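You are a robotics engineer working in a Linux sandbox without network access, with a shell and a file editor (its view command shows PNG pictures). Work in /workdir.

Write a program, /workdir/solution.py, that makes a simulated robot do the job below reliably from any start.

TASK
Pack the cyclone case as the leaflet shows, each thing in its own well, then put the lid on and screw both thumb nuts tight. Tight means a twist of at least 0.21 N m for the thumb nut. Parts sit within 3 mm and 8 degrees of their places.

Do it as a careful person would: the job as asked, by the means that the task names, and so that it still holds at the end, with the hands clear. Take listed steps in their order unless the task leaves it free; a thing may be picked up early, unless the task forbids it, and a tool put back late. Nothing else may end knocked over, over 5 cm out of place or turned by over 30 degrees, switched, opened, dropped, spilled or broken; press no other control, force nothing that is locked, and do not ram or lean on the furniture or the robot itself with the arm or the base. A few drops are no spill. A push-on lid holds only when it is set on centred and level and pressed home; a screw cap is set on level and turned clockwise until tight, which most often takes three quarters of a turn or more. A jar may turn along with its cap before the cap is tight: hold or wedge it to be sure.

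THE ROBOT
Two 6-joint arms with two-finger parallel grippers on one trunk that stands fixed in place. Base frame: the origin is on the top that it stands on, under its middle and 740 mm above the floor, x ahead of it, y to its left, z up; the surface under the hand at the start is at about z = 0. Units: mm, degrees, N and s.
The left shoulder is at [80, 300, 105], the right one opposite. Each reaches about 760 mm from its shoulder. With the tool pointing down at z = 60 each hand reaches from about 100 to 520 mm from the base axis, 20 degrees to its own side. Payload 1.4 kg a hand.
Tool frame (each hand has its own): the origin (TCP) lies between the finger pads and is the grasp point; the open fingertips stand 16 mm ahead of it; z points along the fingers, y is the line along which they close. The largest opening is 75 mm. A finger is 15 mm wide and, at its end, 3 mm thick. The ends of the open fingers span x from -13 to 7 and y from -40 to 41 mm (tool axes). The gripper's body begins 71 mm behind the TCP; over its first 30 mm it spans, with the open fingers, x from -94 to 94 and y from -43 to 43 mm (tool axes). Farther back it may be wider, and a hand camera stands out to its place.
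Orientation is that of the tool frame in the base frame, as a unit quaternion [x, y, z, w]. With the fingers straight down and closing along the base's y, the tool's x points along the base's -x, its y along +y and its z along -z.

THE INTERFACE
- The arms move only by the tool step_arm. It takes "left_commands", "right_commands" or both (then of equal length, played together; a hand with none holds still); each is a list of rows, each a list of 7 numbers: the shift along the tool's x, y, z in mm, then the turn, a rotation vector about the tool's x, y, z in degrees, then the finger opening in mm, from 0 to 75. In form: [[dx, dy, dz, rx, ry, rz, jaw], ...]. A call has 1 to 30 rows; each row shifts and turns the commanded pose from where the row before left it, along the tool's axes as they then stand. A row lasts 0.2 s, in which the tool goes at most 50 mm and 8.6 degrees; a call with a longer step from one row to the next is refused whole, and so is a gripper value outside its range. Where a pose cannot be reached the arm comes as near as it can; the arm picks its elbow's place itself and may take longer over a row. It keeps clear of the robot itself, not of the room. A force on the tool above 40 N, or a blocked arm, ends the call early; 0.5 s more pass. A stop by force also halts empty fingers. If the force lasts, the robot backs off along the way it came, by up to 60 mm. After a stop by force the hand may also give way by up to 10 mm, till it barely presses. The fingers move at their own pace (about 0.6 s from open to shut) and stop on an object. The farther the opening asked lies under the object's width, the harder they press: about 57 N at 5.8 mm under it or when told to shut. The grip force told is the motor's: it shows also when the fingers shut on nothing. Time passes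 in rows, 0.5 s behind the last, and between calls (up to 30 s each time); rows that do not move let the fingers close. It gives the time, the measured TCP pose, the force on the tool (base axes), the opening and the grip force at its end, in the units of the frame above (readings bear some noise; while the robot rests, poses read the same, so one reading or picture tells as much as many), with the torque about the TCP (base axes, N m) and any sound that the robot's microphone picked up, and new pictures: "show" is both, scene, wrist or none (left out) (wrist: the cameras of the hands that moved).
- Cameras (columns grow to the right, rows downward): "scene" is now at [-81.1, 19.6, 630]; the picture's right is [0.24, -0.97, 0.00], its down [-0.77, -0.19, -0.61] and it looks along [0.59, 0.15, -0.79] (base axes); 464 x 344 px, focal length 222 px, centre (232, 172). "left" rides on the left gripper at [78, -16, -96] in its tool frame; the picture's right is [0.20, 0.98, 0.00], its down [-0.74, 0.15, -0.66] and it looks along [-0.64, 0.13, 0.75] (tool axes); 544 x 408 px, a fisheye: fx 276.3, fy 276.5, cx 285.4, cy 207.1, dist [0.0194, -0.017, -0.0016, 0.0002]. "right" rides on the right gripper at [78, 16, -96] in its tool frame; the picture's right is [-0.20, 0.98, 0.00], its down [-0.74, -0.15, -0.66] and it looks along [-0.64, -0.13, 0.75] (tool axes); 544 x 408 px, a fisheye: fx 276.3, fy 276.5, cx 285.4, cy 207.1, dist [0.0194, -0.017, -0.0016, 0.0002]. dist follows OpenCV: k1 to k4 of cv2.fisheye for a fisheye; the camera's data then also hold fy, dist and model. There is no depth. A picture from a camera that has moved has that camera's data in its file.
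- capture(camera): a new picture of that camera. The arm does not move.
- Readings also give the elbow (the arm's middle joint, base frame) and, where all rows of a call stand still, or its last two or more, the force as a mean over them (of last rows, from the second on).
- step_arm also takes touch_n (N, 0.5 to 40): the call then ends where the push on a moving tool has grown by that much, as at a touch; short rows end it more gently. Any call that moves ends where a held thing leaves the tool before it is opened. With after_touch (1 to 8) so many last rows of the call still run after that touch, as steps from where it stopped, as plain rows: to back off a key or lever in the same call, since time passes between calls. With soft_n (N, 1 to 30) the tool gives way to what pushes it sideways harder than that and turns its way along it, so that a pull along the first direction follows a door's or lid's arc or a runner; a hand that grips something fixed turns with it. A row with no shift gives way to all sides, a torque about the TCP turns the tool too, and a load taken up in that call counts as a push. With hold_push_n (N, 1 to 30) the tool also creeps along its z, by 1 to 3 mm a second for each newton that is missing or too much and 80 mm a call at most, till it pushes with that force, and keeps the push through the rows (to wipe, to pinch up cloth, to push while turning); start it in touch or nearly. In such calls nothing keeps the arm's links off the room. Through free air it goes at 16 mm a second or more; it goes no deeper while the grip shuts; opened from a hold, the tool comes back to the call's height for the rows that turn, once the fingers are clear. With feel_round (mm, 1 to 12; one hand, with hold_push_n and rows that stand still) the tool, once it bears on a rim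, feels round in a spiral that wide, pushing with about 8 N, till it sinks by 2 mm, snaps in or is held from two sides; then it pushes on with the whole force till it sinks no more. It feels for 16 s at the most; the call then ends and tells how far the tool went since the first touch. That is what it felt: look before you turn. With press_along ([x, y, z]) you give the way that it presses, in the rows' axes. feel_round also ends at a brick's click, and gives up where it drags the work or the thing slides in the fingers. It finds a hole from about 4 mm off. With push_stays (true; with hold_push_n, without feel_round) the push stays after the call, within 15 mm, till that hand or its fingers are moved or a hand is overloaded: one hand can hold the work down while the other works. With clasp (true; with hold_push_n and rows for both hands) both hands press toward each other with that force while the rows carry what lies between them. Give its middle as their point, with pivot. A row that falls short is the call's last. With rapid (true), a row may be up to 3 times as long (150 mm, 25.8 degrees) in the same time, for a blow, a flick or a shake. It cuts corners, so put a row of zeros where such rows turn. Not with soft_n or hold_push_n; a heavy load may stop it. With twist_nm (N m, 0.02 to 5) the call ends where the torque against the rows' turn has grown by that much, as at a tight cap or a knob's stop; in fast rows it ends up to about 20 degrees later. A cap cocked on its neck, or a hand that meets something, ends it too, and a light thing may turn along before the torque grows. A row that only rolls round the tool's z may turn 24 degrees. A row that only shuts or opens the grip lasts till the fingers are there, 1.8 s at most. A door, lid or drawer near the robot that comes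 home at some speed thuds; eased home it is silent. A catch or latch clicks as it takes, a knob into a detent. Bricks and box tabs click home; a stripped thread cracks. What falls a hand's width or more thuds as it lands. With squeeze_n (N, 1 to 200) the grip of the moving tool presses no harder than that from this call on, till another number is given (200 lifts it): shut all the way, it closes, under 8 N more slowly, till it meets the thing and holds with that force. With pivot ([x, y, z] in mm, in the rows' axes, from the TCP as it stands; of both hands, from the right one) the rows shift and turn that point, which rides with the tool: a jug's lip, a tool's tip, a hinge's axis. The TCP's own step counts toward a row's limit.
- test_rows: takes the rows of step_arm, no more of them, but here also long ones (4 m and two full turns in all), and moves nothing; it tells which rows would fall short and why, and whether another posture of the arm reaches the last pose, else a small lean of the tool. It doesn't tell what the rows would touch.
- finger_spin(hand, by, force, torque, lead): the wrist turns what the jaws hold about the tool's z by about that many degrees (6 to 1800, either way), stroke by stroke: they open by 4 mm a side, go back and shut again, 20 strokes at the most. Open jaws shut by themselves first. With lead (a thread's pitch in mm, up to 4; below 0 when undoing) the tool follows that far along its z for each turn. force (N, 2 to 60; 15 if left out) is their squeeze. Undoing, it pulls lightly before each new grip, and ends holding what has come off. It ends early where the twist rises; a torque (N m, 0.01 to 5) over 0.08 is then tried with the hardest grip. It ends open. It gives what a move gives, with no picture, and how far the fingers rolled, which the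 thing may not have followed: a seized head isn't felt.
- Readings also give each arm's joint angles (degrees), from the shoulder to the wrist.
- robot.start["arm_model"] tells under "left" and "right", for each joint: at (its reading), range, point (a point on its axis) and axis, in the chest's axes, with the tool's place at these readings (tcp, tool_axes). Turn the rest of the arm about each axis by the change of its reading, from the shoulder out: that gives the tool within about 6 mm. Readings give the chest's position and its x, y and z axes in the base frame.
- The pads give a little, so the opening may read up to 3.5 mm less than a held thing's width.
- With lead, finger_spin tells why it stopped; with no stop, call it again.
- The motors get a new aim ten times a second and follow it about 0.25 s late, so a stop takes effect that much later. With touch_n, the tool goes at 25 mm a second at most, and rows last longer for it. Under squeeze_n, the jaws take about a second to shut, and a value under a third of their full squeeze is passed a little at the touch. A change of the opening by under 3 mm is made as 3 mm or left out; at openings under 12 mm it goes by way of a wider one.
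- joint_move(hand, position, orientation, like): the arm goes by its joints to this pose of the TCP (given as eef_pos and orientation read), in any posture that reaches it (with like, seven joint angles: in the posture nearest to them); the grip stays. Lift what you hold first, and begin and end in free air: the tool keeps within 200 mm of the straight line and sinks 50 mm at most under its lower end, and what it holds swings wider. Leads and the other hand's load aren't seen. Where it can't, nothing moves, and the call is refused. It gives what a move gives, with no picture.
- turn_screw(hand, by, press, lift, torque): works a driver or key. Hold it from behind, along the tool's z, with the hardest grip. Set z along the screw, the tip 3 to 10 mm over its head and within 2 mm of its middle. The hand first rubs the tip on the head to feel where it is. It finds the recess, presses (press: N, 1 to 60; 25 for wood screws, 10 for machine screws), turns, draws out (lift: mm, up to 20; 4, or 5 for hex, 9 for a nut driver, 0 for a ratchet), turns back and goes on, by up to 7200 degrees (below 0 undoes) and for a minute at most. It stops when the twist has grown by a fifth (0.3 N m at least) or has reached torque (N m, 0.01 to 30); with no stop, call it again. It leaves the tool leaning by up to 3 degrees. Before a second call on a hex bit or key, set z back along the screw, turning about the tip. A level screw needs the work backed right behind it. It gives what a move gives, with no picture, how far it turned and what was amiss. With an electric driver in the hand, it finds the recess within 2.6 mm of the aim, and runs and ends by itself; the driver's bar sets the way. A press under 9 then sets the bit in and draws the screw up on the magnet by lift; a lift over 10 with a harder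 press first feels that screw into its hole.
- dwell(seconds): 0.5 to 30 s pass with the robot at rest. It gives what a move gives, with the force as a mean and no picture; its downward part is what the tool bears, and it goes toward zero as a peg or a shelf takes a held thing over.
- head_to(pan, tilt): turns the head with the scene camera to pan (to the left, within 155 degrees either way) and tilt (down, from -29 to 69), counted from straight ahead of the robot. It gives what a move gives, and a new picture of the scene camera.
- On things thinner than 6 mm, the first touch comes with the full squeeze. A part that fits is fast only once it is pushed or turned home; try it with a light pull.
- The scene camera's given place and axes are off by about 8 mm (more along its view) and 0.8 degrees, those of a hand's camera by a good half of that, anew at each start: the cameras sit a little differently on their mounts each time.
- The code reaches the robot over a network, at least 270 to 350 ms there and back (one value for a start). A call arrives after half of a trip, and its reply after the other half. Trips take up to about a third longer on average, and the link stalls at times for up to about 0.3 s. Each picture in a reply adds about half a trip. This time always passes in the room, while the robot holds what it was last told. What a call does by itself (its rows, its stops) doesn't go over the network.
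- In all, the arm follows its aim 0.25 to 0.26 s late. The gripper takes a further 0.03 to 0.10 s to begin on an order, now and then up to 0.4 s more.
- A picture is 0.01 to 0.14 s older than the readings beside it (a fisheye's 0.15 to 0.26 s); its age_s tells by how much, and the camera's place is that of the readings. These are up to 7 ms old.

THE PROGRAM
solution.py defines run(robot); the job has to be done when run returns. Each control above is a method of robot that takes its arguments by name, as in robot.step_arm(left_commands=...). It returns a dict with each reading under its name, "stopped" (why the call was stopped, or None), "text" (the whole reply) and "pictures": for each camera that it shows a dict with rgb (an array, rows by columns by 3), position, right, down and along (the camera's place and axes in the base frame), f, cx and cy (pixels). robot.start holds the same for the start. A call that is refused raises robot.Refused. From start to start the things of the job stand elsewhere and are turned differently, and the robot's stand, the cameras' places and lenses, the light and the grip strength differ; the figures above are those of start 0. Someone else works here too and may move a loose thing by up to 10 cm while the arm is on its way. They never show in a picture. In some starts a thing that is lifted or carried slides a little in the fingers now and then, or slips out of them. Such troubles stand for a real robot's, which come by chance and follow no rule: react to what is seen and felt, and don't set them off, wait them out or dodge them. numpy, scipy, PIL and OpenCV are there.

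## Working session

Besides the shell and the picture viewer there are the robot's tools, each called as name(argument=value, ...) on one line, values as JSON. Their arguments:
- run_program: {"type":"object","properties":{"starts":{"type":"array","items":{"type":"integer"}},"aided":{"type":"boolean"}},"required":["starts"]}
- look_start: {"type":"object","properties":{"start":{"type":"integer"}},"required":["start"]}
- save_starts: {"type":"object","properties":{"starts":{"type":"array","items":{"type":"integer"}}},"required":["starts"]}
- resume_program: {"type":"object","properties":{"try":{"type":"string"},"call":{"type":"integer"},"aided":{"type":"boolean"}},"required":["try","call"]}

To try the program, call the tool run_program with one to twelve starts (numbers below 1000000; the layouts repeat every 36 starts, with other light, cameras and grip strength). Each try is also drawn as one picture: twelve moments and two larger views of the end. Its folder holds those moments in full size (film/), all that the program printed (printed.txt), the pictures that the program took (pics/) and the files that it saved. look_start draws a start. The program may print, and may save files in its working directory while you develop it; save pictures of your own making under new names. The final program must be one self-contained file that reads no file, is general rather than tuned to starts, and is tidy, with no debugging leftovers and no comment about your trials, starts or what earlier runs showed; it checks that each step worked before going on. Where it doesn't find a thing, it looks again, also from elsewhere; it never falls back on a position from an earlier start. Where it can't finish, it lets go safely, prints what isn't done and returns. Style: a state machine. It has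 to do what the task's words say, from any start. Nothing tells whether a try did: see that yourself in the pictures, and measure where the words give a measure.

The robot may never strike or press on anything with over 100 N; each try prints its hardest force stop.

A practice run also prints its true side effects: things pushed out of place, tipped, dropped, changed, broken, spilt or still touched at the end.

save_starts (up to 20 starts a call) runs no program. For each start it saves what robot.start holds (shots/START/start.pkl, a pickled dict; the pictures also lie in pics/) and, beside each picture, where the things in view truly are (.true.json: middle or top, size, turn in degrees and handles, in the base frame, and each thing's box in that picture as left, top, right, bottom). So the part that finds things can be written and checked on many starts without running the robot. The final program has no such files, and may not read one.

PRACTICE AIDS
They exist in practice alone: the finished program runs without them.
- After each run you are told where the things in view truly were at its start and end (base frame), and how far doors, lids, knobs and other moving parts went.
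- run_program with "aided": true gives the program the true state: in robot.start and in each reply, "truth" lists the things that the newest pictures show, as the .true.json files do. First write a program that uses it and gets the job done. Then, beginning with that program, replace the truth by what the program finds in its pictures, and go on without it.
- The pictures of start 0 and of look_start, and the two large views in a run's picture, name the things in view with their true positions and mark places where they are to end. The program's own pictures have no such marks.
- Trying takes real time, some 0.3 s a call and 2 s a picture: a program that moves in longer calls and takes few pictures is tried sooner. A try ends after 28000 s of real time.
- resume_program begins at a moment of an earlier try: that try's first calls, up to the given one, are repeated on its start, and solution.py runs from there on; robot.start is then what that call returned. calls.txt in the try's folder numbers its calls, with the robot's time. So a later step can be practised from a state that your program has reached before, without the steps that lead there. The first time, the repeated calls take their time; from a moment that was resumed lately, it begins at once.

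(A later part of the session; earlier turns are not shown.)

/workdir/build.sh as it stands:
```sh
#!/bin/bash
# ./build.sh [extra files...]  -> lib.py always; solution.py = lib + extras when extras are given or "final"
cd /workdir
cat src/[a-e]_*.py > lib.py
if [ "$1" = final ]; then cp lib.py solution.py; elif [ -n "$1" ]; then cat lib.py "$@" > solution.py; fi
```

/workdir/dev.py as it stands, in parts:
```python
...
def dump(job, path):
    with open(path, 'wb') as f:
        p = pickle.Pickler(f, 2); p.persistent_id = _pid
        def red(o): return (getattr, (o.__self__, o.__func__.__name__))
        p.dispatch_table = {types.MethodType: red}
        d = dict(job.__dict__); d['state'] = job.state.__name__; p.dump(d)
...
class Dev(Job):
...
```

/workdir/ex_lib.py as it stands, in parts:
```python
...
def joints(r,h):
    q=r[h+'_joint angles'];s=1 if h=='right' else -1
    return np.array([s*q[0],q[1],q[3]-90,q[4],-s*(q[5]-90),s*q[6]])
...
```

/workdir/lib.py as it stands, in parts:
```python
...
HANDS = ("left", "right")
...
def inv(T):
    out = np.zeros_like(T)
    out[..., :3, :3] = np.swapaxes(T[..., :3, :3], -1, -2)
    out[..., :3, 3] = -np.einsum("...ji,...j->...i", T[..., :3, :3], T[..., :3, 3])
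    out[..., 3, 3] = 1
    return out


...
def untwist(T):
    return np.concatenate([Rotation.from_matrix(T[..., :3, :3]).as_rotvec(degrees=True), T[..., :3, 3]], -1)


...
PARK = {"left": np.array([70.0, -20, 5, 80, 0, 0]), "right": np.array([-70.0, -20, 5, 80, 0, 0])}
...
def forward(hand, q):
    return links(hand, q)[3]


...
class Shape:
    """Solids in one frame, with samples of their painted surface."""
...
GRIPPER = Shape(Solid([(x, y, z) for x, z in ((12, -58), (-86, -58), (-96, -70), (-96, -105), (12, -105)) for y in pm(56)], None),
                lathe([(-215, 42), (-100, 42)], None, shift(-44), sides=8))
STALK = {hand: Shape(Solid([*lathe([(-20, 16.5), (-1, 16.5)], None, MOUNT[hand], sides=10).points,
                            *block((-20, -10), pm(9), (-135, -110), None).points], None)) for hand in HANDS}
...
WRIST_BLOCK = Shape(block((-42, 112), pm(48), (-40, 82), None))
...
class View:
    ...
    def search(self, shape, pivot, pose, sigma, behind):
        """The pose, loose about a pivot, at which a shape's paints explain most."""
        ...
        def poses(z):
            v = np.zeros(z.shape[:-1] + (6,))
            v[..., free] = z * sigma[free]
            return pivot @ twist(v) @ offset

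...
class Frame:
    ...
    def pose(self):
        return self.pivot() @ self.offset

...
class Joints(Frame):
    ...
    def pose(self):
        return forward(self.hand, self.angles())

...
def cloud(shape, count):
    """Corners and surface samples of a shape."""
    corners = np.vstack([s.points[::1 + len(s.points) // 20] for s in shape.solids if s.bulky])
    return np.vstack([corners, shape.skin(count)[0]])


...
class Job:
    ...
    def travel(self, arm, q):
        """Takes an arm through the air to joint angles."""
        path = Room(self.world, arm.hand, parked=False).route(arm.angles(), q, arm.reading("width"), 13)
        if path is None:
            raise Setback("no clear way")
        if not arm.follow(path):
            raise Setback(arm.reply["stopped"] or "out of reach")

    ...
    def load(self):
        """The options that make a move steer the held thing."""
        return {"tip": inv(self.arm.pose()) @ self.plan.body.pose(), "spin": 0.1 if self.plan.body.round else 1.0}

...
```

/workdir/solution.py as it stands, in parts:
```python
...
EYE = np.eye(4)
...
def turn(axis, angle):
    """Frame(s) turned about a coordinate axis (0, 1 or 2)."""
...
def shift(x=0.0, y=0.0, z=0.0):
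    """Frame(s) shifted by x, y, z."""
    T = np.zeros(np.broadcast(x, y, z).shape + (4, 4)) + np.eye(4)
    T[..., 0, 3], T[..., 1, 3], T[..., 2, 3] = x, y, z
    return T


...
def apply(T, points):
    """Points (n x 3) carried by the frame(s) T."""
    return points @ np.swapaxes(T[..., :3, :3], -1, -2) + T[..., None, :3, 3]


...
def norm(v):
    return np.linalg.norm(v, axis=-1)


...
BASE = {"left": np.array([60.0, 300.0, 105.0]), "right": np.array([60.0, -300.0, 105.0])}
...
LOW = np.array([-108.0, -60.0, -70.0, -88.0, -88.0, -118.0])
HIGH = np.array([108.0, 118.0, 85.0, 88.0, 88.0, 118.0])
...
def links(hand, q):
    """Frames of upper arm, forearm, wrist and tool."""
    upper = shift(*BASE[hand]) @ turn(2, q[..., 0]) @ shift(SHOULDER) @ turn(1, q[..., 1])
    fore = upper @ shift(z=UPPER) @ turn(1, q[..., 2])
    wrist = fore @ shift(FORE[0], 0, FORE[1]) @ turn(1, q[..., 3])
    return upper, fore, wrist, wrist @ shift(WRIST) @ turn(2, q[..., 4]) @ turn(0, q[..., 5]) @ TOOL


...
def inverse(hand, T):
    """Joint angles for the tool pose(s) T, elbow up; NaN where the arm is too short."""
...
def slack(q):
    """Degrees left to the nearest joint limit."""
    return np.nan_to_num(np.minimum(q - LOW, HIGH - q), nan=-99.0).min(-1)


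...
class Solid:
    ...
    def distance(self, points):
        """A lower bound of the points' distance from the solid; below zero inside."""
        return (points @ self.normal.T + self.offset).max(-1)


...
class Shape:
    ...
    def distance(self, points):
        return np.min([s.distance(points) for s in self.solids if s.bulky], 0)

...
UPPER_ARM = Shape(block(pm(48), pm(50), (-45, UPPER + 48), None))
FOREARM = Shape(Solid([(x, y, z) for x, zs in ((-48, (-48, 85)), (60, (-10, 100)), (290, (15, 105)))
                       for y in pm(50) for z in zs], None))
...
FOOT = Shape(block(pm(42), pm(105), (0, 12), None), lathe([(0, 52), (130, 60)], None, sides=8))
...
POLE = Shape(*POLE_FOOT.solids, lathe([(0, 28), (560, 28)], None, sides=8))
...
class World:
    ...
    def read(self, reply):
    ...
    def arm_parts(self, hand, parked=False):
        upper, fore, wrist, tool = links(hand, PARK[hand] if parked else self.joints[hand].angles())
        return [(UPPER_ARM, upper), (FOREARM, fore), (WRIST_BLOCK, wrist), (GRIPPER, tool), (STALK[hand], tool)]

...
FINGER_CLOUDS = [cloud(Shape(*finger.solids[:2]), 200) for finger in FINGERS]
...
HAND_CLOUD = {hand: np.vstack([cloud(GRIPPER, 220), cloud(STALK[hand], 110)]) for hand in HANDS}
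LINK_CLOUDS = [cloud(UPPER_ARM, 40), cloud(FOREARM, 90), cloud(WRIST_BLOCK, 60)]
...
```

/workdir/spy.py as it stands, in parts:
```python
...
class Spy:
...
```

View /workdir/runs/032_start31/film.png

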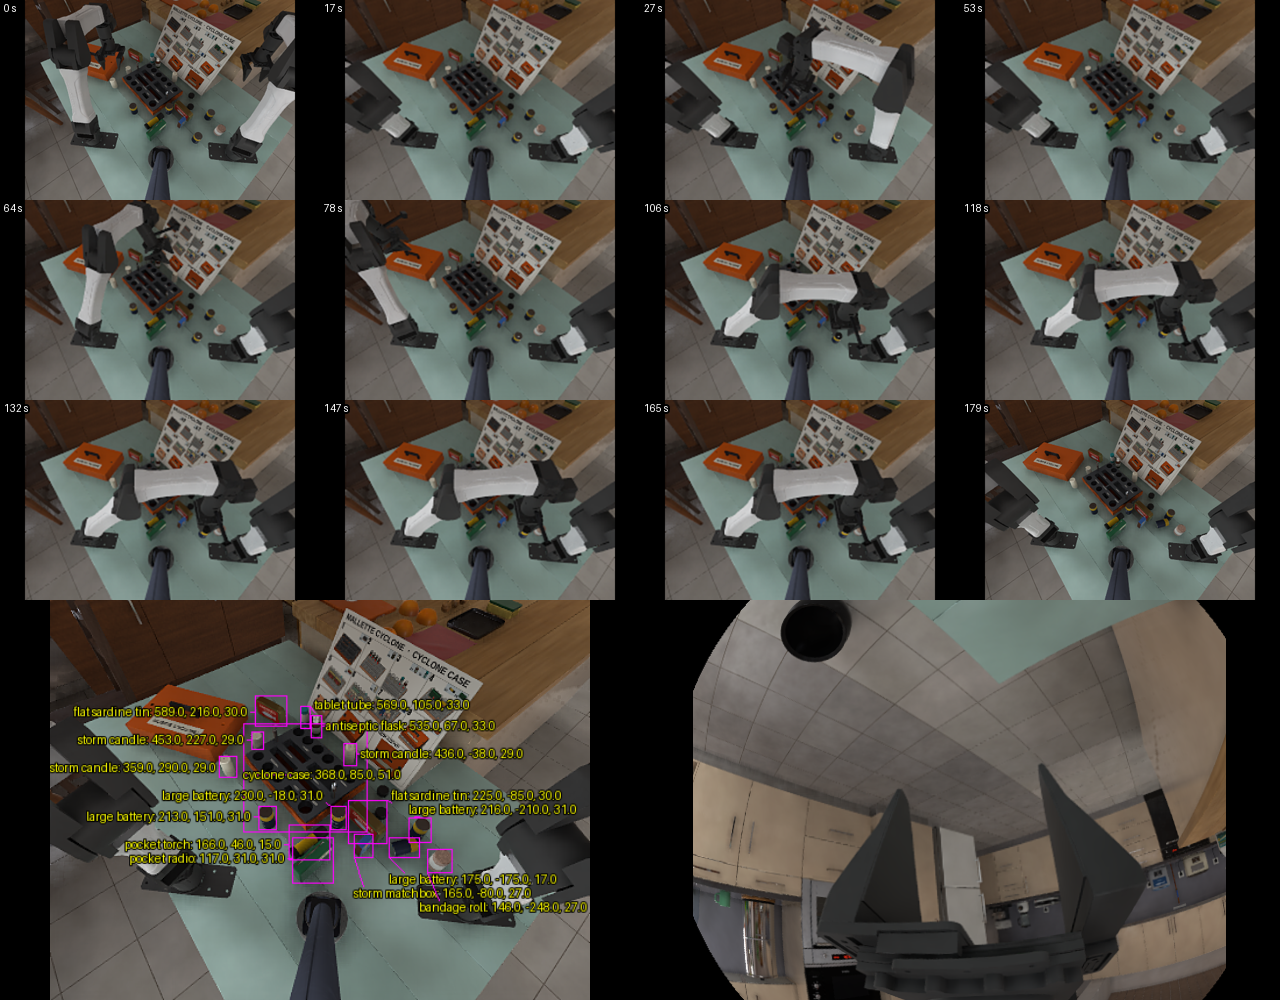

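```bash
cd /workdir && cat tfall.py; cat near.py | head -30; ls runs/032_start42/pics | tail -7; ls runs/032_start38/pics | sed -n '60,75p'; python - <<'E'
import cv2,glob,numpy as np,os
f=sorted(glob.glob('/workdir/runs/032_start42/pics/*.png'),key=lambda f:int(os.path.basename(f).split('_')[0]))[-6:]
ims=[cv2.imread(x) for x in f]
cv2.imwrite('/workdir/v/o.png',np.vstack([np.hstack(ims[:3]),np.hstack(ims[3:])]))
E
```

```text
from dv import *
import sys,collections
def scene(n,rng):
    s=pickle.load(open(f'shots/{n}/start.pkl','rb'));w=World(s);w.floor=0
    th={(t['name'],tuple(t['centre'])):t for c in('scene','left','right') for t in json.load(open(f'shots/{n}/pics/000_{c}.true.json'))['things']}
    lay_truth(w,th.values());C=w.case.pose()
    if not w.present('lid'): w.add('lid',C@shift(-380,-110)@turn(2,rng.uniform(0,360)))
    for x in(250,330): w.add('nut',C@shift(x,175))
    return w
ns=[n for n in os.listdir('shots') if os.path.exists(f'shots/{n}/start.pkl')];ns.sort()
for seed in range(int(sys.argv[1]),int(sys.argv[2])):
    rng=np.random.default_rng(seed);n=rng.choice(ns);w=scene(n,rng);t0=time.time()
    kinds=sys.argv[3].split(',') if len(sys.argv)>3 else [s.kind for s in WELLS if s.kind!='torch']
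    B=w.present(rng.choice(kinds))
    if not B: continue
    b=B[rng.integers(len(B))];seat=next(s for s in SEATS if s.kind==b.kind)
    for s in SEATS[:SEATS.index(seat)]:
        o=[x for x in w.present(s.kind) if x.status=='loose']
        if o: o[0].lay(seat_pose(w,s));o[0].status='packed'
    room=Room(w,'left',[b]);R=rests(b.kind)
    def gap(p): return room.gaps(apply(p,CLOUDS[b.kind])[None],room.parts+room.foot)[0]
    for _ in range(100):
        r=R[rng.integers(1,len(R))];p=shift(*b.middle()[:2])@turn(2,rng.uniform(0,360))@shift(rng.uniform(10,50))@r
        if gap(p)>0: break
    if b.round:
        d=unit(np.cross(p[:3,2],Z))*rng.choice([-1,1])
        for _ in range(int(rng.uniform(0,150))):
            if gap(shift(*d)@p)<0: break
            p=shift(*d)@p
    b.lay(p);out=['%s at %s gap %.0f up %s:'%(b.kind,b.middle().round(),gap(p),p[2,:3].round(1))]
    for tries in range(8):
        p=plan_step(w,[b],[seat],collections.Counter())
        if not p: out.append('FAIL');break
        p.body.lay(seat_pose(w,p.seat) if p.seat else p.goal)
        out.append('%s%s%d/%d%s'%(p.body.kind[:3],p.pick.hand[0].upper(),between((p.pick.pose@p.pick.hold)[:3,2],-Z).round(),p.cost,'' if p.seat else '_' if p.body.fallen else '*'))
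        if p.seat: break
    else: out.append('LOOP')
    print(seed,n,'%.0fs'%(time.time()-t0),' '.join(out),flush=True)
"""python near.py RUN first last x y z : the nearest hand pictures of a point"""
import sys
a=sys.argv[1:];sys.argv=['x'];exec(open('rp.py').read())
run=glob.glob('runs/'+a[0])[0];C=recorded(run);P=np.array(list(map(float,a[3:6])));out=[]
base=int(open(run+'/base.txt').read()) if os.path.exists(run+'/base.txt') else 0
for n,(name,k,r) in enumerate(C):
    if int(a[1])<=n+base<=int(a[2]):
        for c,p in r['pictures'].items():
            if c=='scene': continue
            T=shift(*p['position']);T[:3,:3]=np.array([p['right'],p['down'],p['along']]).T
            l=apply(inv(T),P[None]);L=Lens({**p,'rgb':np.zeros((408,544,3))});u=L.pixels(l)
            if L.inside(u,20)[0]: out.append((norm(l)[0],n+base,u[0],p['file']))
out.sort(key=lambda o:o[0]);ims=[]
for d,n,u,f in out[:12]:
    im=np.pad(cv2.imread(f)[...,::-1],((100,100),(100,100),(0,0)));x,y=np.int32(u)+100
    im=cv2.resize(dv.gam(im[y-80:y+80,x-80:x+80]),None,fx=2,fy=2,interpolation=cv2.INTER_CUBIC);cv2.putText(im,'%d d%.0f'%(n,d),(4,16),0,.55,(255,255,0),1);ims.append(im)
dv.save('o',dv.mosaic(ims,4))
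152_left.png
154_left.json
154_left.png
158_left.json
158_left.png
160_left.json
160_left.png
104_left.png
111_left.json
111_left.png
113_left.json
113_left.png
116_left.json
116_left.png
122_left.json
122_left.png
132_left.json
132_left.png
135_right.json
135_right.png
138_right.json
138_right.png
145_right.json
```

View /workdir/v/o.png

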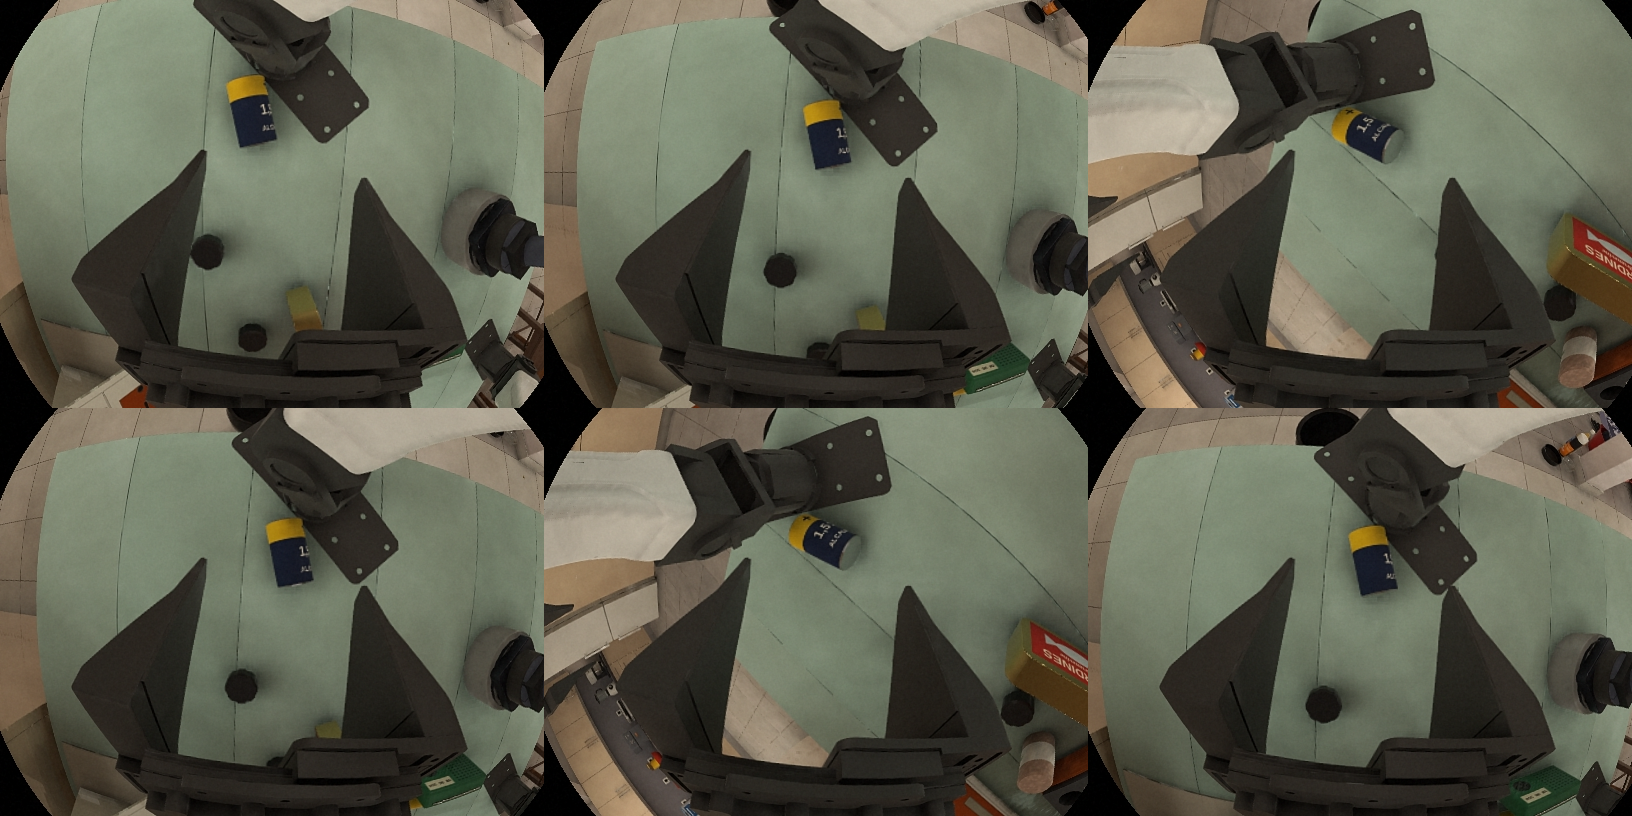

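```bash
cd /workdir && cat > x13.py <<'E'
def run(robot):
    rb = Spy(robot); job = Dev(rb); job.world.floor = 85
    for h in HANDS: job.travel(job.arms[h], PARK[h])
    def probe(hand, qs):
        arm = job.arms[hand]; poses = np.concatenate([arm.command.pose()[None], forward(hand, np.array(qs, float))])
        rows = [[*map(float, r[3:]), *map(float, r[:3]), 55.0] for r in untwist(inv(poses[:-1]) @ poses[1:])]
        t = time.time()
        try: r = robot.test_rows(**{hand + '_commands': rows})
        except robot.Refused as e: print('refused', e); return
        print(len(rows), '%.1fs' % (time.time() - t), list(r), r['text'][:1500])
    P = PARK['right']
    probe('right', [P, [-20, -20, 5, 80, 0, 0], [40, -20, 5, 80, 0, 0], [40, -20, 30, 70, 30, 100], *np.linspace([40, -20, 50, 60, 30, 100], [40, -45, 75, 56, 30, 100], 8), [40, -20, 30, 70, 30, 100]])
    P = PARK['left']
    probe('left', [P, [0, -20, 5, 80, 0, 0], [-60, 10, -10, 80, 0, -88], [-82, 30, -20, 80, 0, -88], *np.linspace([-82, 42, -30, 78, 0, -88], [-82, 55, -75, 86, 0, -88], 8), [-60, 10, -10, 80, 0, -88]])
    print(json.dumps(robot.start['arm_model']['right'])[:1500])
E
./build.sh spy.py dev.py x13.py
```

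```text
(no output)
```

run_program(starts=[31], aided=true)

```text
start 31: the program ran to its end; ended at 7 s after 4 calls; force stops 0; side effects: none; picture: runs/033_start31/film.png
truly, at the start (base frame, mm): cyclone case middle [368.0, 85.0, 51.0], turned -135.0 degrees; large battery middle [216.0, -210.0, 31.0], turned -35.0 degrees; large battery middle [213.0, 151.0, 31.0], turned -161.0 degrees; large battery middle [230.0, -18.0, 31.0], turned -135.0 degrees; large battery middle [100.0, -145.0, 31.0], turned -59.0 degrees; tablet tube middle [569.0, 105.0, 33.0], turned 143.0 degrees; antiseptic flask middle [535.0, 67.0, 33.0], turned 132.0 degrees; pocket radio middle [117.0, 31.0, 31.0], turned -41.0 degrees; pocket torch middle [166.0, 46.0, 15.0], turned -45.0 degrees; flat sardine tin middle [589.0, 216.0, 30.0], turned -121.0 degrees; flat sardine tin middle [225.0, -85.0, 30.0], turned -135.0 degrees; storm candle middle [453.0, 227.0, 29.0], turned -132.0 degrees; storm candle middle [436.0, -38.0, 29.0], turned -41.0 degrees; storm candle middle [359.0, 290.0, 29.0], turned -94.0 degrees; storm matchbox middle [165.0, -80.0, 27.0], turned -40.0 degrees; bandage roll middle [146.0, -248.0, 27.0], turned 4.0 degrees
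truly, at the end (base frame, mm): cyclone case middle [368.0, 85.0, 51.0], turned -135.0 degrees; large battery middle [216.0, -210.0, 31.0], turned -35.0 degrees; large battery middle [213.0, 151.0, 31.0], turned -161.0 degrees; large battery middle [230.0, -18.0, 31.0], turned -135.0 degrees; large battery middle [100.0, -145.0, 31.0], turned -59.0 degrees; tablet tube middle [569.0, 105.0, 33.0], turned 143.0 degrees; antiseptic flask middle [535.0, 67.0, 33.0], turned 132.0 degrees; pocket radio middle [117.0, 31.0, 31.0], turned -41.0 degrees; pocket torch middle [166.0, 46.0, 15.0], turned -45.0 degrees; flat sardine tin middle [589.0, 216.0, 30.0], turned -121.0 degrees; flat sardine tin middle [225.0, -85.0, 30.0], turned -135.0 degrees; storm candle middle [453.0, 227.0, 29.0], turned -132.0 degrees; storm candle middle [436.0, -38.0, 29.0], turned -41.0 degrees; storm candle middle [359.0, 290.0, 29.0], turned -94.0 degrees; storm matchbox middle [165.0, -80.0, 27.0], turned -40.0 degrees; bandage roll middle [146.0, -248.0, 27.0], turned 4.0 degrees
13 1.6s ['stopped', 'text', 'right hand would fall short', 'truth', 'pictures'] right hand would fall short: row 9, 10, 11, 12, 13 (row 9: the arm would meet the robot's body; short by 4.0 mm and 0.0 degrees; another posture of the arm reaches the last pose)
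13 0.6s ['stopped', 'text', 'left hand would fall short', 'truth', 'pictures'] left hand would fall short: row 10, 11, 12 (row 10: the arm would meet the other arm; short by 11.0 mm and 2.0 degrees; another posture of the arm reaches the last pose)
{"at": [-16.4, 25.32, 0.0, 75.04, 81.11, 89.51, -16.1], "range": [[-148.0, 173.0], [-88.0, 118.0], [0.0, 0.0], [2.0, 175.0], [-88.0, 88.0], [2.0, 178.0], [-118.0, 118.0]], "point": [[60.0, -300.0, -40.9], [79.2, -305.6, 0.0], [79.2, -305.6, 0.0], [187.5, -337.5, 238.7], [429.1, -408.6, 253.6], [465.1, -419.3, 178.6], [426.5, -407.6, 144.4]], "axis": [[0.0, 0.0, 1.0], [0.2824, 0.9593, 0.0], [0.0, 0.0, 0.0], [0.2824, 0.9593, 0.0], [0.2824, 0.9593, 0.0], [-0.959, 0.2823, 0.0256], [-0.0222, 0.0154, -0.9996]], "slides": [false, false, false, false, false, false, false], "tcp": [379.6, -405.3, 14.4], "tool_axes": [[-0.9997, 0.0052, 0.0222], [0.0055, 0.9999, 0.0152], [-0.0222, 0.0154, -0.9996]]}
```

```bash
cd /workdir && cat > x13.py <<'E'
import re
def selfgaps(hand, q, other):
    *fr, tools = links(hand, q)
    h = np.concatenate([apply(tools, HAND_CLOUD[hand])] + [apply(tools @ shift(y=s * 27), c) for c, s in zip(FINGER_CLOUDS, (-1, 1))], -2)
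    a = np.concatenate([apply(f, c) for f, c in zip(fr[1:], LINK_CLOUDS[1:])], -2); ha = np.concatenate([h, a], -2)
    g = lambda p, parts: np.min([s.distance(apply(inv(T), p).reshape(-1, 3)).reshape(len(q), -1).min(1) for s, T in parts], 0)
    return np.stack([np.minimum(g(h, [(FOOT, shift(*BASE[hand][:2]))]), g(apply(inv(fr[0]), h), [(UPPER_ARM, EYE)])), g(ha, [(POLE, EYE)]),
                     g(ha, other + [(FOOT, shift(*BASE[HANDS[hand == 'left']][:2]))])], -1), h[..., 2].min(-1)
def sample(rng, hand, other, what):
    s = 1 if hand == 'left' else -1
    while True:
        n = 40
        c = [BASE[hand], (0, 0, 0), BASE[HANDS[hand == 'left']]][what]
        p = np.c_[c[0] + rng.uniform(-60, 230, n), c[1] + rng.uniform(-220, 220, n), rng.uniform(12, 180, n) ** rng.choice([1, .85], n)]
        T = shift(*p.T) @ turn(2, rng.uniform(0, 360, n)) @ turn(1, 180 - rng.uniform(0, 70, n)) @ turn(2, rng.uniform(0, 360, n))
        q = inverse(hand, T); q = q[slack(q) > 3]
        if not len(q): continue
        g, low = selfgaps(hand, q, other)
        for k in np.flatnonzero((g[:, what] < 8) & (g[:, what] > -30) & (low > 0))[:1]:
            pre = q[k] + rng.normal(0, 1, (25, 6)) * (14, 14, 16, 12, 10, 10); pre = pre[slack(pre) > 3]
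            if not len(pre): continue
            gp, lp = selfgaps(hand, pre, other); ok = np.flatnonzero((gp.min(1) > 45) & (lp > 0))
            if len(ok): return pre[ok[np.argmin(norm(pre[ok] - q[k]))]], q[k] + 0.25 * (q[k] - pre[ok[np.argmin(norm(pre[ok] - q[k]))]])
def run(robot):
    rb = Spy(robot); job = Dev(rb); job.world.floor = 85; rng = np.random.default_rng(); out = []
    for h in HANDS: job.arms[h].jaw = 55; job.travel(job.arms[h], PARK[h])
    t0 = time.time()
    while time.time() - t0 < 900:
        hand = HANDS[rng.integers(2)]; oh = HANDS[hand == 'left']; what = rng.choice(3, p=[.5, .15, .35]); arm = job.arms[hand]
        other = job.world.arm_parts(oh); pre, q = sample(rng, hand, other, what); P = PARK[hand]
        via = np.array([np.clip(pre[0], -50, 50), -15, 0, 75, 0, pre[5]])
        qs = np.vstack([np.linspace(P, via, 5)[1:], np.linspace(via, pre, 5)[1:], np.linspace(pre, np.clip(q, LOW + 2, HIGH - 2), 21)[1:]])
        poses = np.concatenate([arm.command.pose()[None], forward(hand, qs)])
        rows = [[*map(float, r[3:]), *map(float, r[:3]), 55.0] for r in untwist(inv(poses[:-1]) @ poses[1:])]
        try: text = robot.test_rows(**{hand + '_commands': rows})['text']
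        except robot.Refused as e: text = 'refused ' + str(e)
        out.append((hand, what, qs, job.world.joints[oh].read, text))
        if len(out) % 20 == 0: pickle.dump(out, open('probes.pkl', 'wb'))
    pickle.dump(out, open('probes.pkl', 'wb')); print(len(out), Counter(re.sub(r'[\d.]+,? ?', '', o[4])[:90] for o in out).most_common(5))
E
./build.sh spy.py dev.py x13.py; python - <<'E'
exec(open('/workdir/solution.py').read())
rng=np.random.default_rng(0)
o=[(UPPER_ARM,links('left',PARK['left'])[0]),(FOREARM,links('left',PARK['left'])[1])]
for w in (0,1,2,0,1,2):
    t=time.time();print(w,sample(rng,'right',o,w),time.time()-t)
E
```

```text
0 (array([-100.32,  -37.16,   50.79,   52.31,   -6.06,   92.97]), array([-103.42,  -23.08,   56.59,   66.11,  -14.5 ,   88.63])) 0.012861013412475586
1 (array([ 74.11,  34.2 , -10.56,  77.54,   1.37, -93.34]), array([ 95.46,  53.  , -38.54,  73.14,   0.04, -92.78])) 0.015268802642822266
2 (array([ 71.66,  17.89, -30.65,  73.46, -20.3 , -57.04]), array([110.74,  38.47, -13.6 ,  74.25,   3.21, -74.92])) 0.021933794021606445
0 (array([ -2.97, -16.47,  18.06,  65.37,  -1.58, -32.91]), array([ -4.67, -16.58,  44.2 ,  67.44,   1.45, -24.55])) 0.03554081916809082
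1 (array([  66.66,   -1.1 ,   18.81,   38.26,    4.96, -103.09]), array([  88.36,   13.02,   17.67,   67.25,    3.74, -110.66])) 0.013538360595703125
2 (array([ 67.51,  20.68, -18.1 ,  48.11, -28.74,  47.72]), array([ 85.89,  18.02, -12.94,  60.01, -24.22,  59.93])) 0.016902923583984375
```

run_program(starts=[31,38], aided=true)

```text
start 31: the program ran to its end; ended at 517 s after 1335 calls; force stops 0; side effects: none; picture: runs/034_start31/film.png
truly, at the start (base frame, mm): cyclone case middle [368.0, 85.0, 51.0], turned -135.0 degrees; large battery middle [216.0, -210.0, 31.0], turned -35.0 degrees; large battery middle [213.0, 151.0, 31.0], turned -161.0 degrees; large battery middle [230.0, -18.0, 31.0], turned -135.0 degrees; large battery middle [100.0, -145.0, 31.0], turned -59.0 degrees; tablet tube middle [569.0, 105.0, 33.0], turned 143.0 degrees; antiseptic flask middle [535.0, 67.0, 33.0], turned 132.0 degrees; pocket radio middle [117.0, 31.0, 31.0], turned -41.0 degrees; pocket torch middle [166.0, 46.0, 15.0], turned -45.0 degrees; flat sardine tin middle [589.0, 216.0, 30.0], turned -121.0 degrees; flat sardine tin middle [225.0, -85.0, 30.0], turned -135.0 degrees; storm candle middle [453.0, 227.0, 29.0], turned -132.0 degrees; storm candle middle [436.0, -38.0, 29.0], turned -41.0 degrees; storm candle middle [359.0, 290.0, 29.0], turned -94.0 degrees; storm matchbox middle [165.0, -80.0, 27.0], turned -40.0 degrees; bandage roll middle [146.0, -248.0, 27.0], turned 4.0 degrees
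truly, at the end (base frame, mm): cyclone case middle [368.0, 85.0, 51.0], turned -135.0 degrees; large battery middle [216.0, -210.0, 31.0], turned -35.0 degrees; large battery middle [213.0, 151.0, 31.0], turned -161.0 degrees; large battery middle [230.0, -18.0, 31.0], turned -135.0 degrees; large battery middle [100.0, -145.0, 31.0], turned -59.0 degrees; tablet tube middle [569.0, 105.0, 33.0], turned 143.0 degrees; antiseptic flask middle [535.0, 67.0, 33.0], turned 132.0 degrees; pocket radio middle [117.0, 31.0, 31.0], turned -41.0 degrees; pocket torch middle [166.0, 46.0, 15.0], turned -45.0 degrees; flat sardine tin middle [589.0, 216.0, 30.0], turned -121.0 degrees; flat sardine tin middle [225.0, -85.0, 30.0], turned -135.0 degrees; storm candle middle [453.0, 227.0, 29.0], turned -132.0 degrees; storm candle middle [436.0, -38.0, 29.0], turned -41.0 degrees; storm candle middle [359.0, 290.0, 29.0], turned -94.0 degrees; storm matchbox middle [165.0, -80.0, 27.0], turned -40.0 degrees; bandage roll middle [146.0, -248.0, 27.0], turned 4.0 degrees
1333 [("right hand would fall short: row (row : the arm would meet the robot's body; short by mm a", 423), ("left hand would fall short: row (row : the arm would meet the robot's body; short by mm an", 358), ('every row is in reach', 323), ('right hand would fall short: row (row : the arm would meet the other arm; short by mm and ', 122), ('left hand would fall short: row (row : the arm would meet the other arm; short by mm and d', 107)]

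start 38: the program ran to its end; ended at 486 s after 1349 calls; force stops 0; side effects: none; picture: runs/034_start38/film.png
truly, at the start (base frame, mm): cyclone case middle [368.0, 85.0, 51.0], turned -135.0 degrees; large battery middle [230.0, -293.0, 31.0], turned 99.0 degrees; large battery middle [457.0, -19.0, 31.0], turned -28.0 degrees; large battery middle [186.0, 119.0, 31.0], turned 160.0 degrees; large battery middle [144.0, -164.0, 31.0], turned -14.0 degrees; tablet tube middle [339.0, 264.0, 33.0], turned -139.0 degrees; antiseptic flask middle [688.0, 221.0, 33.0], turned -5.0 degrees; pocket radio middle [114.0, 14.0, 31.0], turned -50.0 degrees; pocket torch middle [155.0, 50.0, 15.0], turned -45.0 degrees; flat sardine tin middle [583.0, 183.0, 30.0], turned -136.0 degrees; flat sardine tin middle [230.0, -74.0, 30.0], turned -135.0 degrees; storm candle middle [528.0, 215.0, 29.0], turned -93.0 degrees; storm candle middle [465.0, 282.0, 29.0], turned -24.0 degrees; storm candle middle [403.0, 336.0, 29.0], turned 147.0 degrees; storm matchbox middle [171.0, -45.0, 27.0], turned -127.0 degrees; bandage roll middle [287.0, -89.0, 27.0], turned 44.0 degrees
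truly, at the end (base frame, mm): cyclone case middle [368.0, 85.0, 51.0], turned -135.0 degrees; large battery middle [230.0, -293.0, 31.0], turned 99.0 degrees; large battery middle [457.0, -19.0, 31.0], turned -28.0 degrees; large battery middle [186.0, 119.0, 31.0], turned 160.0 degrees; large battery middle [144.0, -164.0, 31.0], turned -14.0 degrees; tablet tube middle [339.0, 264.0, 33.0], turned -139.0 degrees; antiseptic flask middle [688.0, 221.0, 33.0], turned -5.0 degrees; pocket radio middle [114.0, 14.0, 31.0], turned -50.0 degrees; pocket torch middle [155.0, 50.0, 15.0], turned -45.0 degrees; flat sardine tin middle [583.0, 183.0, 30.0], turned -136.0 degrees; flat sardine tin middle [230.0, -74.0, 30.0], turned -135.0 degrees; storm candle middle [528.0, 215.0, 29.0], turned -93.0 degrees; storm candle middle [465.0, 282.0, 29.0], turned -24.0 degrees; storm candle middle [403.0, 336.0, 29.0], turned 147.0 degrees; storm matchbox middle [171.0, -45.0, 27.0], turned -127.0 degrees; bandage roll middle [287.0, -89.0, 27.0], turned 44.0 degrees
1347 [("right hand would fall short: row (row : the arm would meet the robot's body; short by mm a", 384), ("left hand would fall short: row (row : the arm would meet the robot's body; short by mm an", 377), ('every row is in reach', 318), ('right hand would fall short: row (row : the arm would meet the other arm; short by mm and ', 145), ('left hand would fall short: row (row : the arm would meet the other arm; short by mm and d', 123)]
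```

```bash
cd /workdir; cat > pb.py <<'E'
import sys;sys.argv=['x'];exec(open('rp.py').read())
import re
D=[o for f in glob.glob('runs/034*/probes.pkl') for o in pickle.load(open(f,'rb'))]
M=np.array([-1,1,1,1,-1,-1.])   # mirror to the left hand
OK=[];BAD=[]
for hand,what,qs,oq,text in D:
    m=re.search(r'\(row (\d+): the arm would meet (the robot|the other)',text);s=M if hand=='right' else 1
    k=int(m.group(1))-1 if m else len(qs)
    if k<9: continue
    OK+=[(q*s,oq*s) for q in qs[max(k-8,8):k][::-1][[0,1,3,7][:sum(i<k-max(k-8,8) for i in (0,1,3,7))]]]
    if m: BAD.append((qs[k]*s,qs[k-1]*s,oq*s,m.group(2)=='the other',what))
G=cloud(GRIPPER,400);S=cloud(STALK['left'],200)
def pairs(q):
    *fr,tools=links('left',q);o=links('right',PARK['right'])
    P={'grip':apply(tools,G),'stalk':apply(tools,S),'fing':np.concatenate([apply(tools@shift(y=s*27),c) for c,s in zip(FINGER_CLOUDS,(-1,1))],-2),'fore':apply(fr[1],cloud(FOREARM,300)),'wrist':apply(fr[2],cloud(WRIST_BLOCK,200))}
    O={'pole':(POLE,EYE),'col':(Shape(FOOT.solids[1]),shift(60,300)),'plate':(Shape(FOOT.solids[0]),shift(60,300)),'upper':(UPPER_ARM,fr[0]),'ocol':(Shape(FOOT.solids[1]),shift(60,-300)),'oupper':(UPPER_ARM,o[0]),'ofore':(FOREARM,o[1])}
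    return {a+'-'+b:np.concatenate([s.distance(apply(inv(T if T.ndim==2 else T[i:i+300]),p[i:i+300]).reshape(-1,3)).reshape(len(p[i:i+300]),-1).min(1) for i in range(0,len(q),300)]) for a,p in P.items() for b,(s,T) in O.items() if not(a=='fore' and b in('upper','col','plate'))}
if __name__=='__main__':
    print(len(OK),len(BAD))
    ok=pairs(np.array([o[0] for o in OK]));bad=pairs(np.array([b[0] for b in BAD]));oth=np.array([b[3] for b in BAD]);what=np.array([b[4] for b in BAD])
    names=list(ok);lo={n:np.percentile(ok[n],.2) for n in names}
    for n in names:
        if ok[n].min()<45: print('%-13s ok min %.0f .2%% %.0f 1%% %.0f'%(n,ok[n].min(),lo[n],np.percentile(ok[n],1)))
    B=np.array([bad[n]-max(lo[n],-10) for n in names]);R=np.array([bad[n] for n in names])
    for label,sel in(('own',~oth&(what==0)),('pole',~oth&(what==1)),('body near other',~oth&(what==2)),('other',oth)):
        print(label,sel.sum())
        for k,c in Counter(B.argmin(0)[sel]).most_common(7): print('   ',names[k],c,np.percentile(R[k,sel&(B.argmin(0)==k)],[0,10,50,90,99,100]).round(0))
E
python pb.py
```

```text
10637 2039
grip-pole     ok min -26 .2% -25 1% -20
grip-col      ok min -26 .2% -11 1% -2
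grip-plate    ok min -2 .2% 14 1% 27
grip-upper    ok min -28 .2% -22 1% -17
grip-ocol     ok min -17 .2% -7 1% 0
grip-oupper   ok min -30 .2% -19 1% -12
grip-ofore    ok min -7 .2% 1 1% 9
stalk-pole    ok min -26 .2% -25 1% -13
stalk-col     ok min -11 .2% -4 1% 1
stalk-plate   ok min -5 .2% 19 1% 38
stalk-upper   ok min -28 .2% -21 1% -18
stalk-ocol    ok min -29 .2% -13 1% 3
stalk-oupper  ok min -24 .2% -15 1% -5
stalk-ofore   ok min -18 .2% 15 1% 43
fing-pole     ok min -26 .2% -13 1% 2
fing-col      ok min -11 .2% -1 1% 5
fing-plate    ok min -3 .2% 4 1% 12
fing-upper    ok min -19 .2% -15 1% -11
fing-ocol     ok min -19 .2% -7 1% 2
fing-oupper   ok min -21 .2% -11 1% 1
fing-ofore    ok min 1 .2% 26 1% 47
fore-pole     ok min -27 .2% -26 1% -24
fore-ocol     ok min -8 .2% 25 1% 46
fore-oupper   ok min -31 .2% -24 1% -16
fore-ofore    ok min -25 .2% -19 1% -10
wrist-pole    ok min -27 .2% -25 1% -22
wrist-col     ok min -10 .2% 2 1% 14
wrist-plate   ok min 23 .2% 49 1% 73
wrist-upper   ok min -22 .2% -12 1% 5
wrist-ocol    ok min -24 .2% -10 1% 7
wrist-oupper  ok min -46 .2% -36 1% -28
wrist-ofore   ok min -37 .2% -28 1% -20
own 1029
    stalk-upper 411 [-32. -22. -15.  -6.   3.  19.]
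    grip-upper 318 [-31. -22. -15.  -4.   8.  13.]
    fing-upper 163 [-23. -19. -14.   2.  12.  17.]
    fing-plate 64 [-5. -3.  9. 24. 34. 35.]
    fing-col 16 [-24. -17.  -9.  -0.  -0.  -0.]
    stalk-plate 15 [-6.  6. 22. 30. 33. 33.]
    stalk-col 14 [-8. -6. -4. -2.  8.  9.]
pole 246
    grip-pole 75 [-26. -25. -22.  -5.   1.   4.]
    stalk-pole 50 [-26. -26. -22.  -5.   3.   6.]
    fore-pole 47 [-27. -25. -22. -11.  -5.  -4.]
    fing-pole 39 [-25. -17.  -4.   3.   6.   7.]
    wrist-pole 21 [-27. -26. -23. -13.   1.   4.]
    wrist-oupper 9 [-37. -33. -18.  -6.  -1.  -1.]
    stalk-plate 2 [ 6.  7. 14. 20. 21. 21.]
body near other 267
    wrist-oupper 82 [-36. -29. -18.   2.   9.   9.]
    fore-pole 53 [-26. -25. -16.   0.  26.  27.]
    fing-ocol 48 [-21. -13.  -0.  22.  27.  27.]
    grip-oupper 33 [-20. -14.  -2.  14.  19.  20.]
    grip-ocol 19 [-21. -12.  -2.  12.  36.  41.]
    wrist-ofore 9 [-28. -23. -11.   0.   3.   4.]
    stalk-pole 7 [-25. -24. -16.  -6.  -2.  -1.]
other 497
    wrist-oupper 205 [-48. -40. -27. -14.  -8.  -5.]
    wrist-ofore 70 [-39. -34. -22.  -6.   7.   9.]
    grip-oupper 61 [-32. -27. -18. -11.  -7.  -6.]
    stalk-oupper 40 [-32. -26. -20. -10.  -0.   1.]
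    fing-ocol 25 [-22. -15.  -8.  -0.   3.   3.]
    fore-pole 22 [-26. -25. -19.  -6.  -2.  -2.]
    fing-oupper 16 [-23. -21. -17. -10.  -6.  -5.]
```

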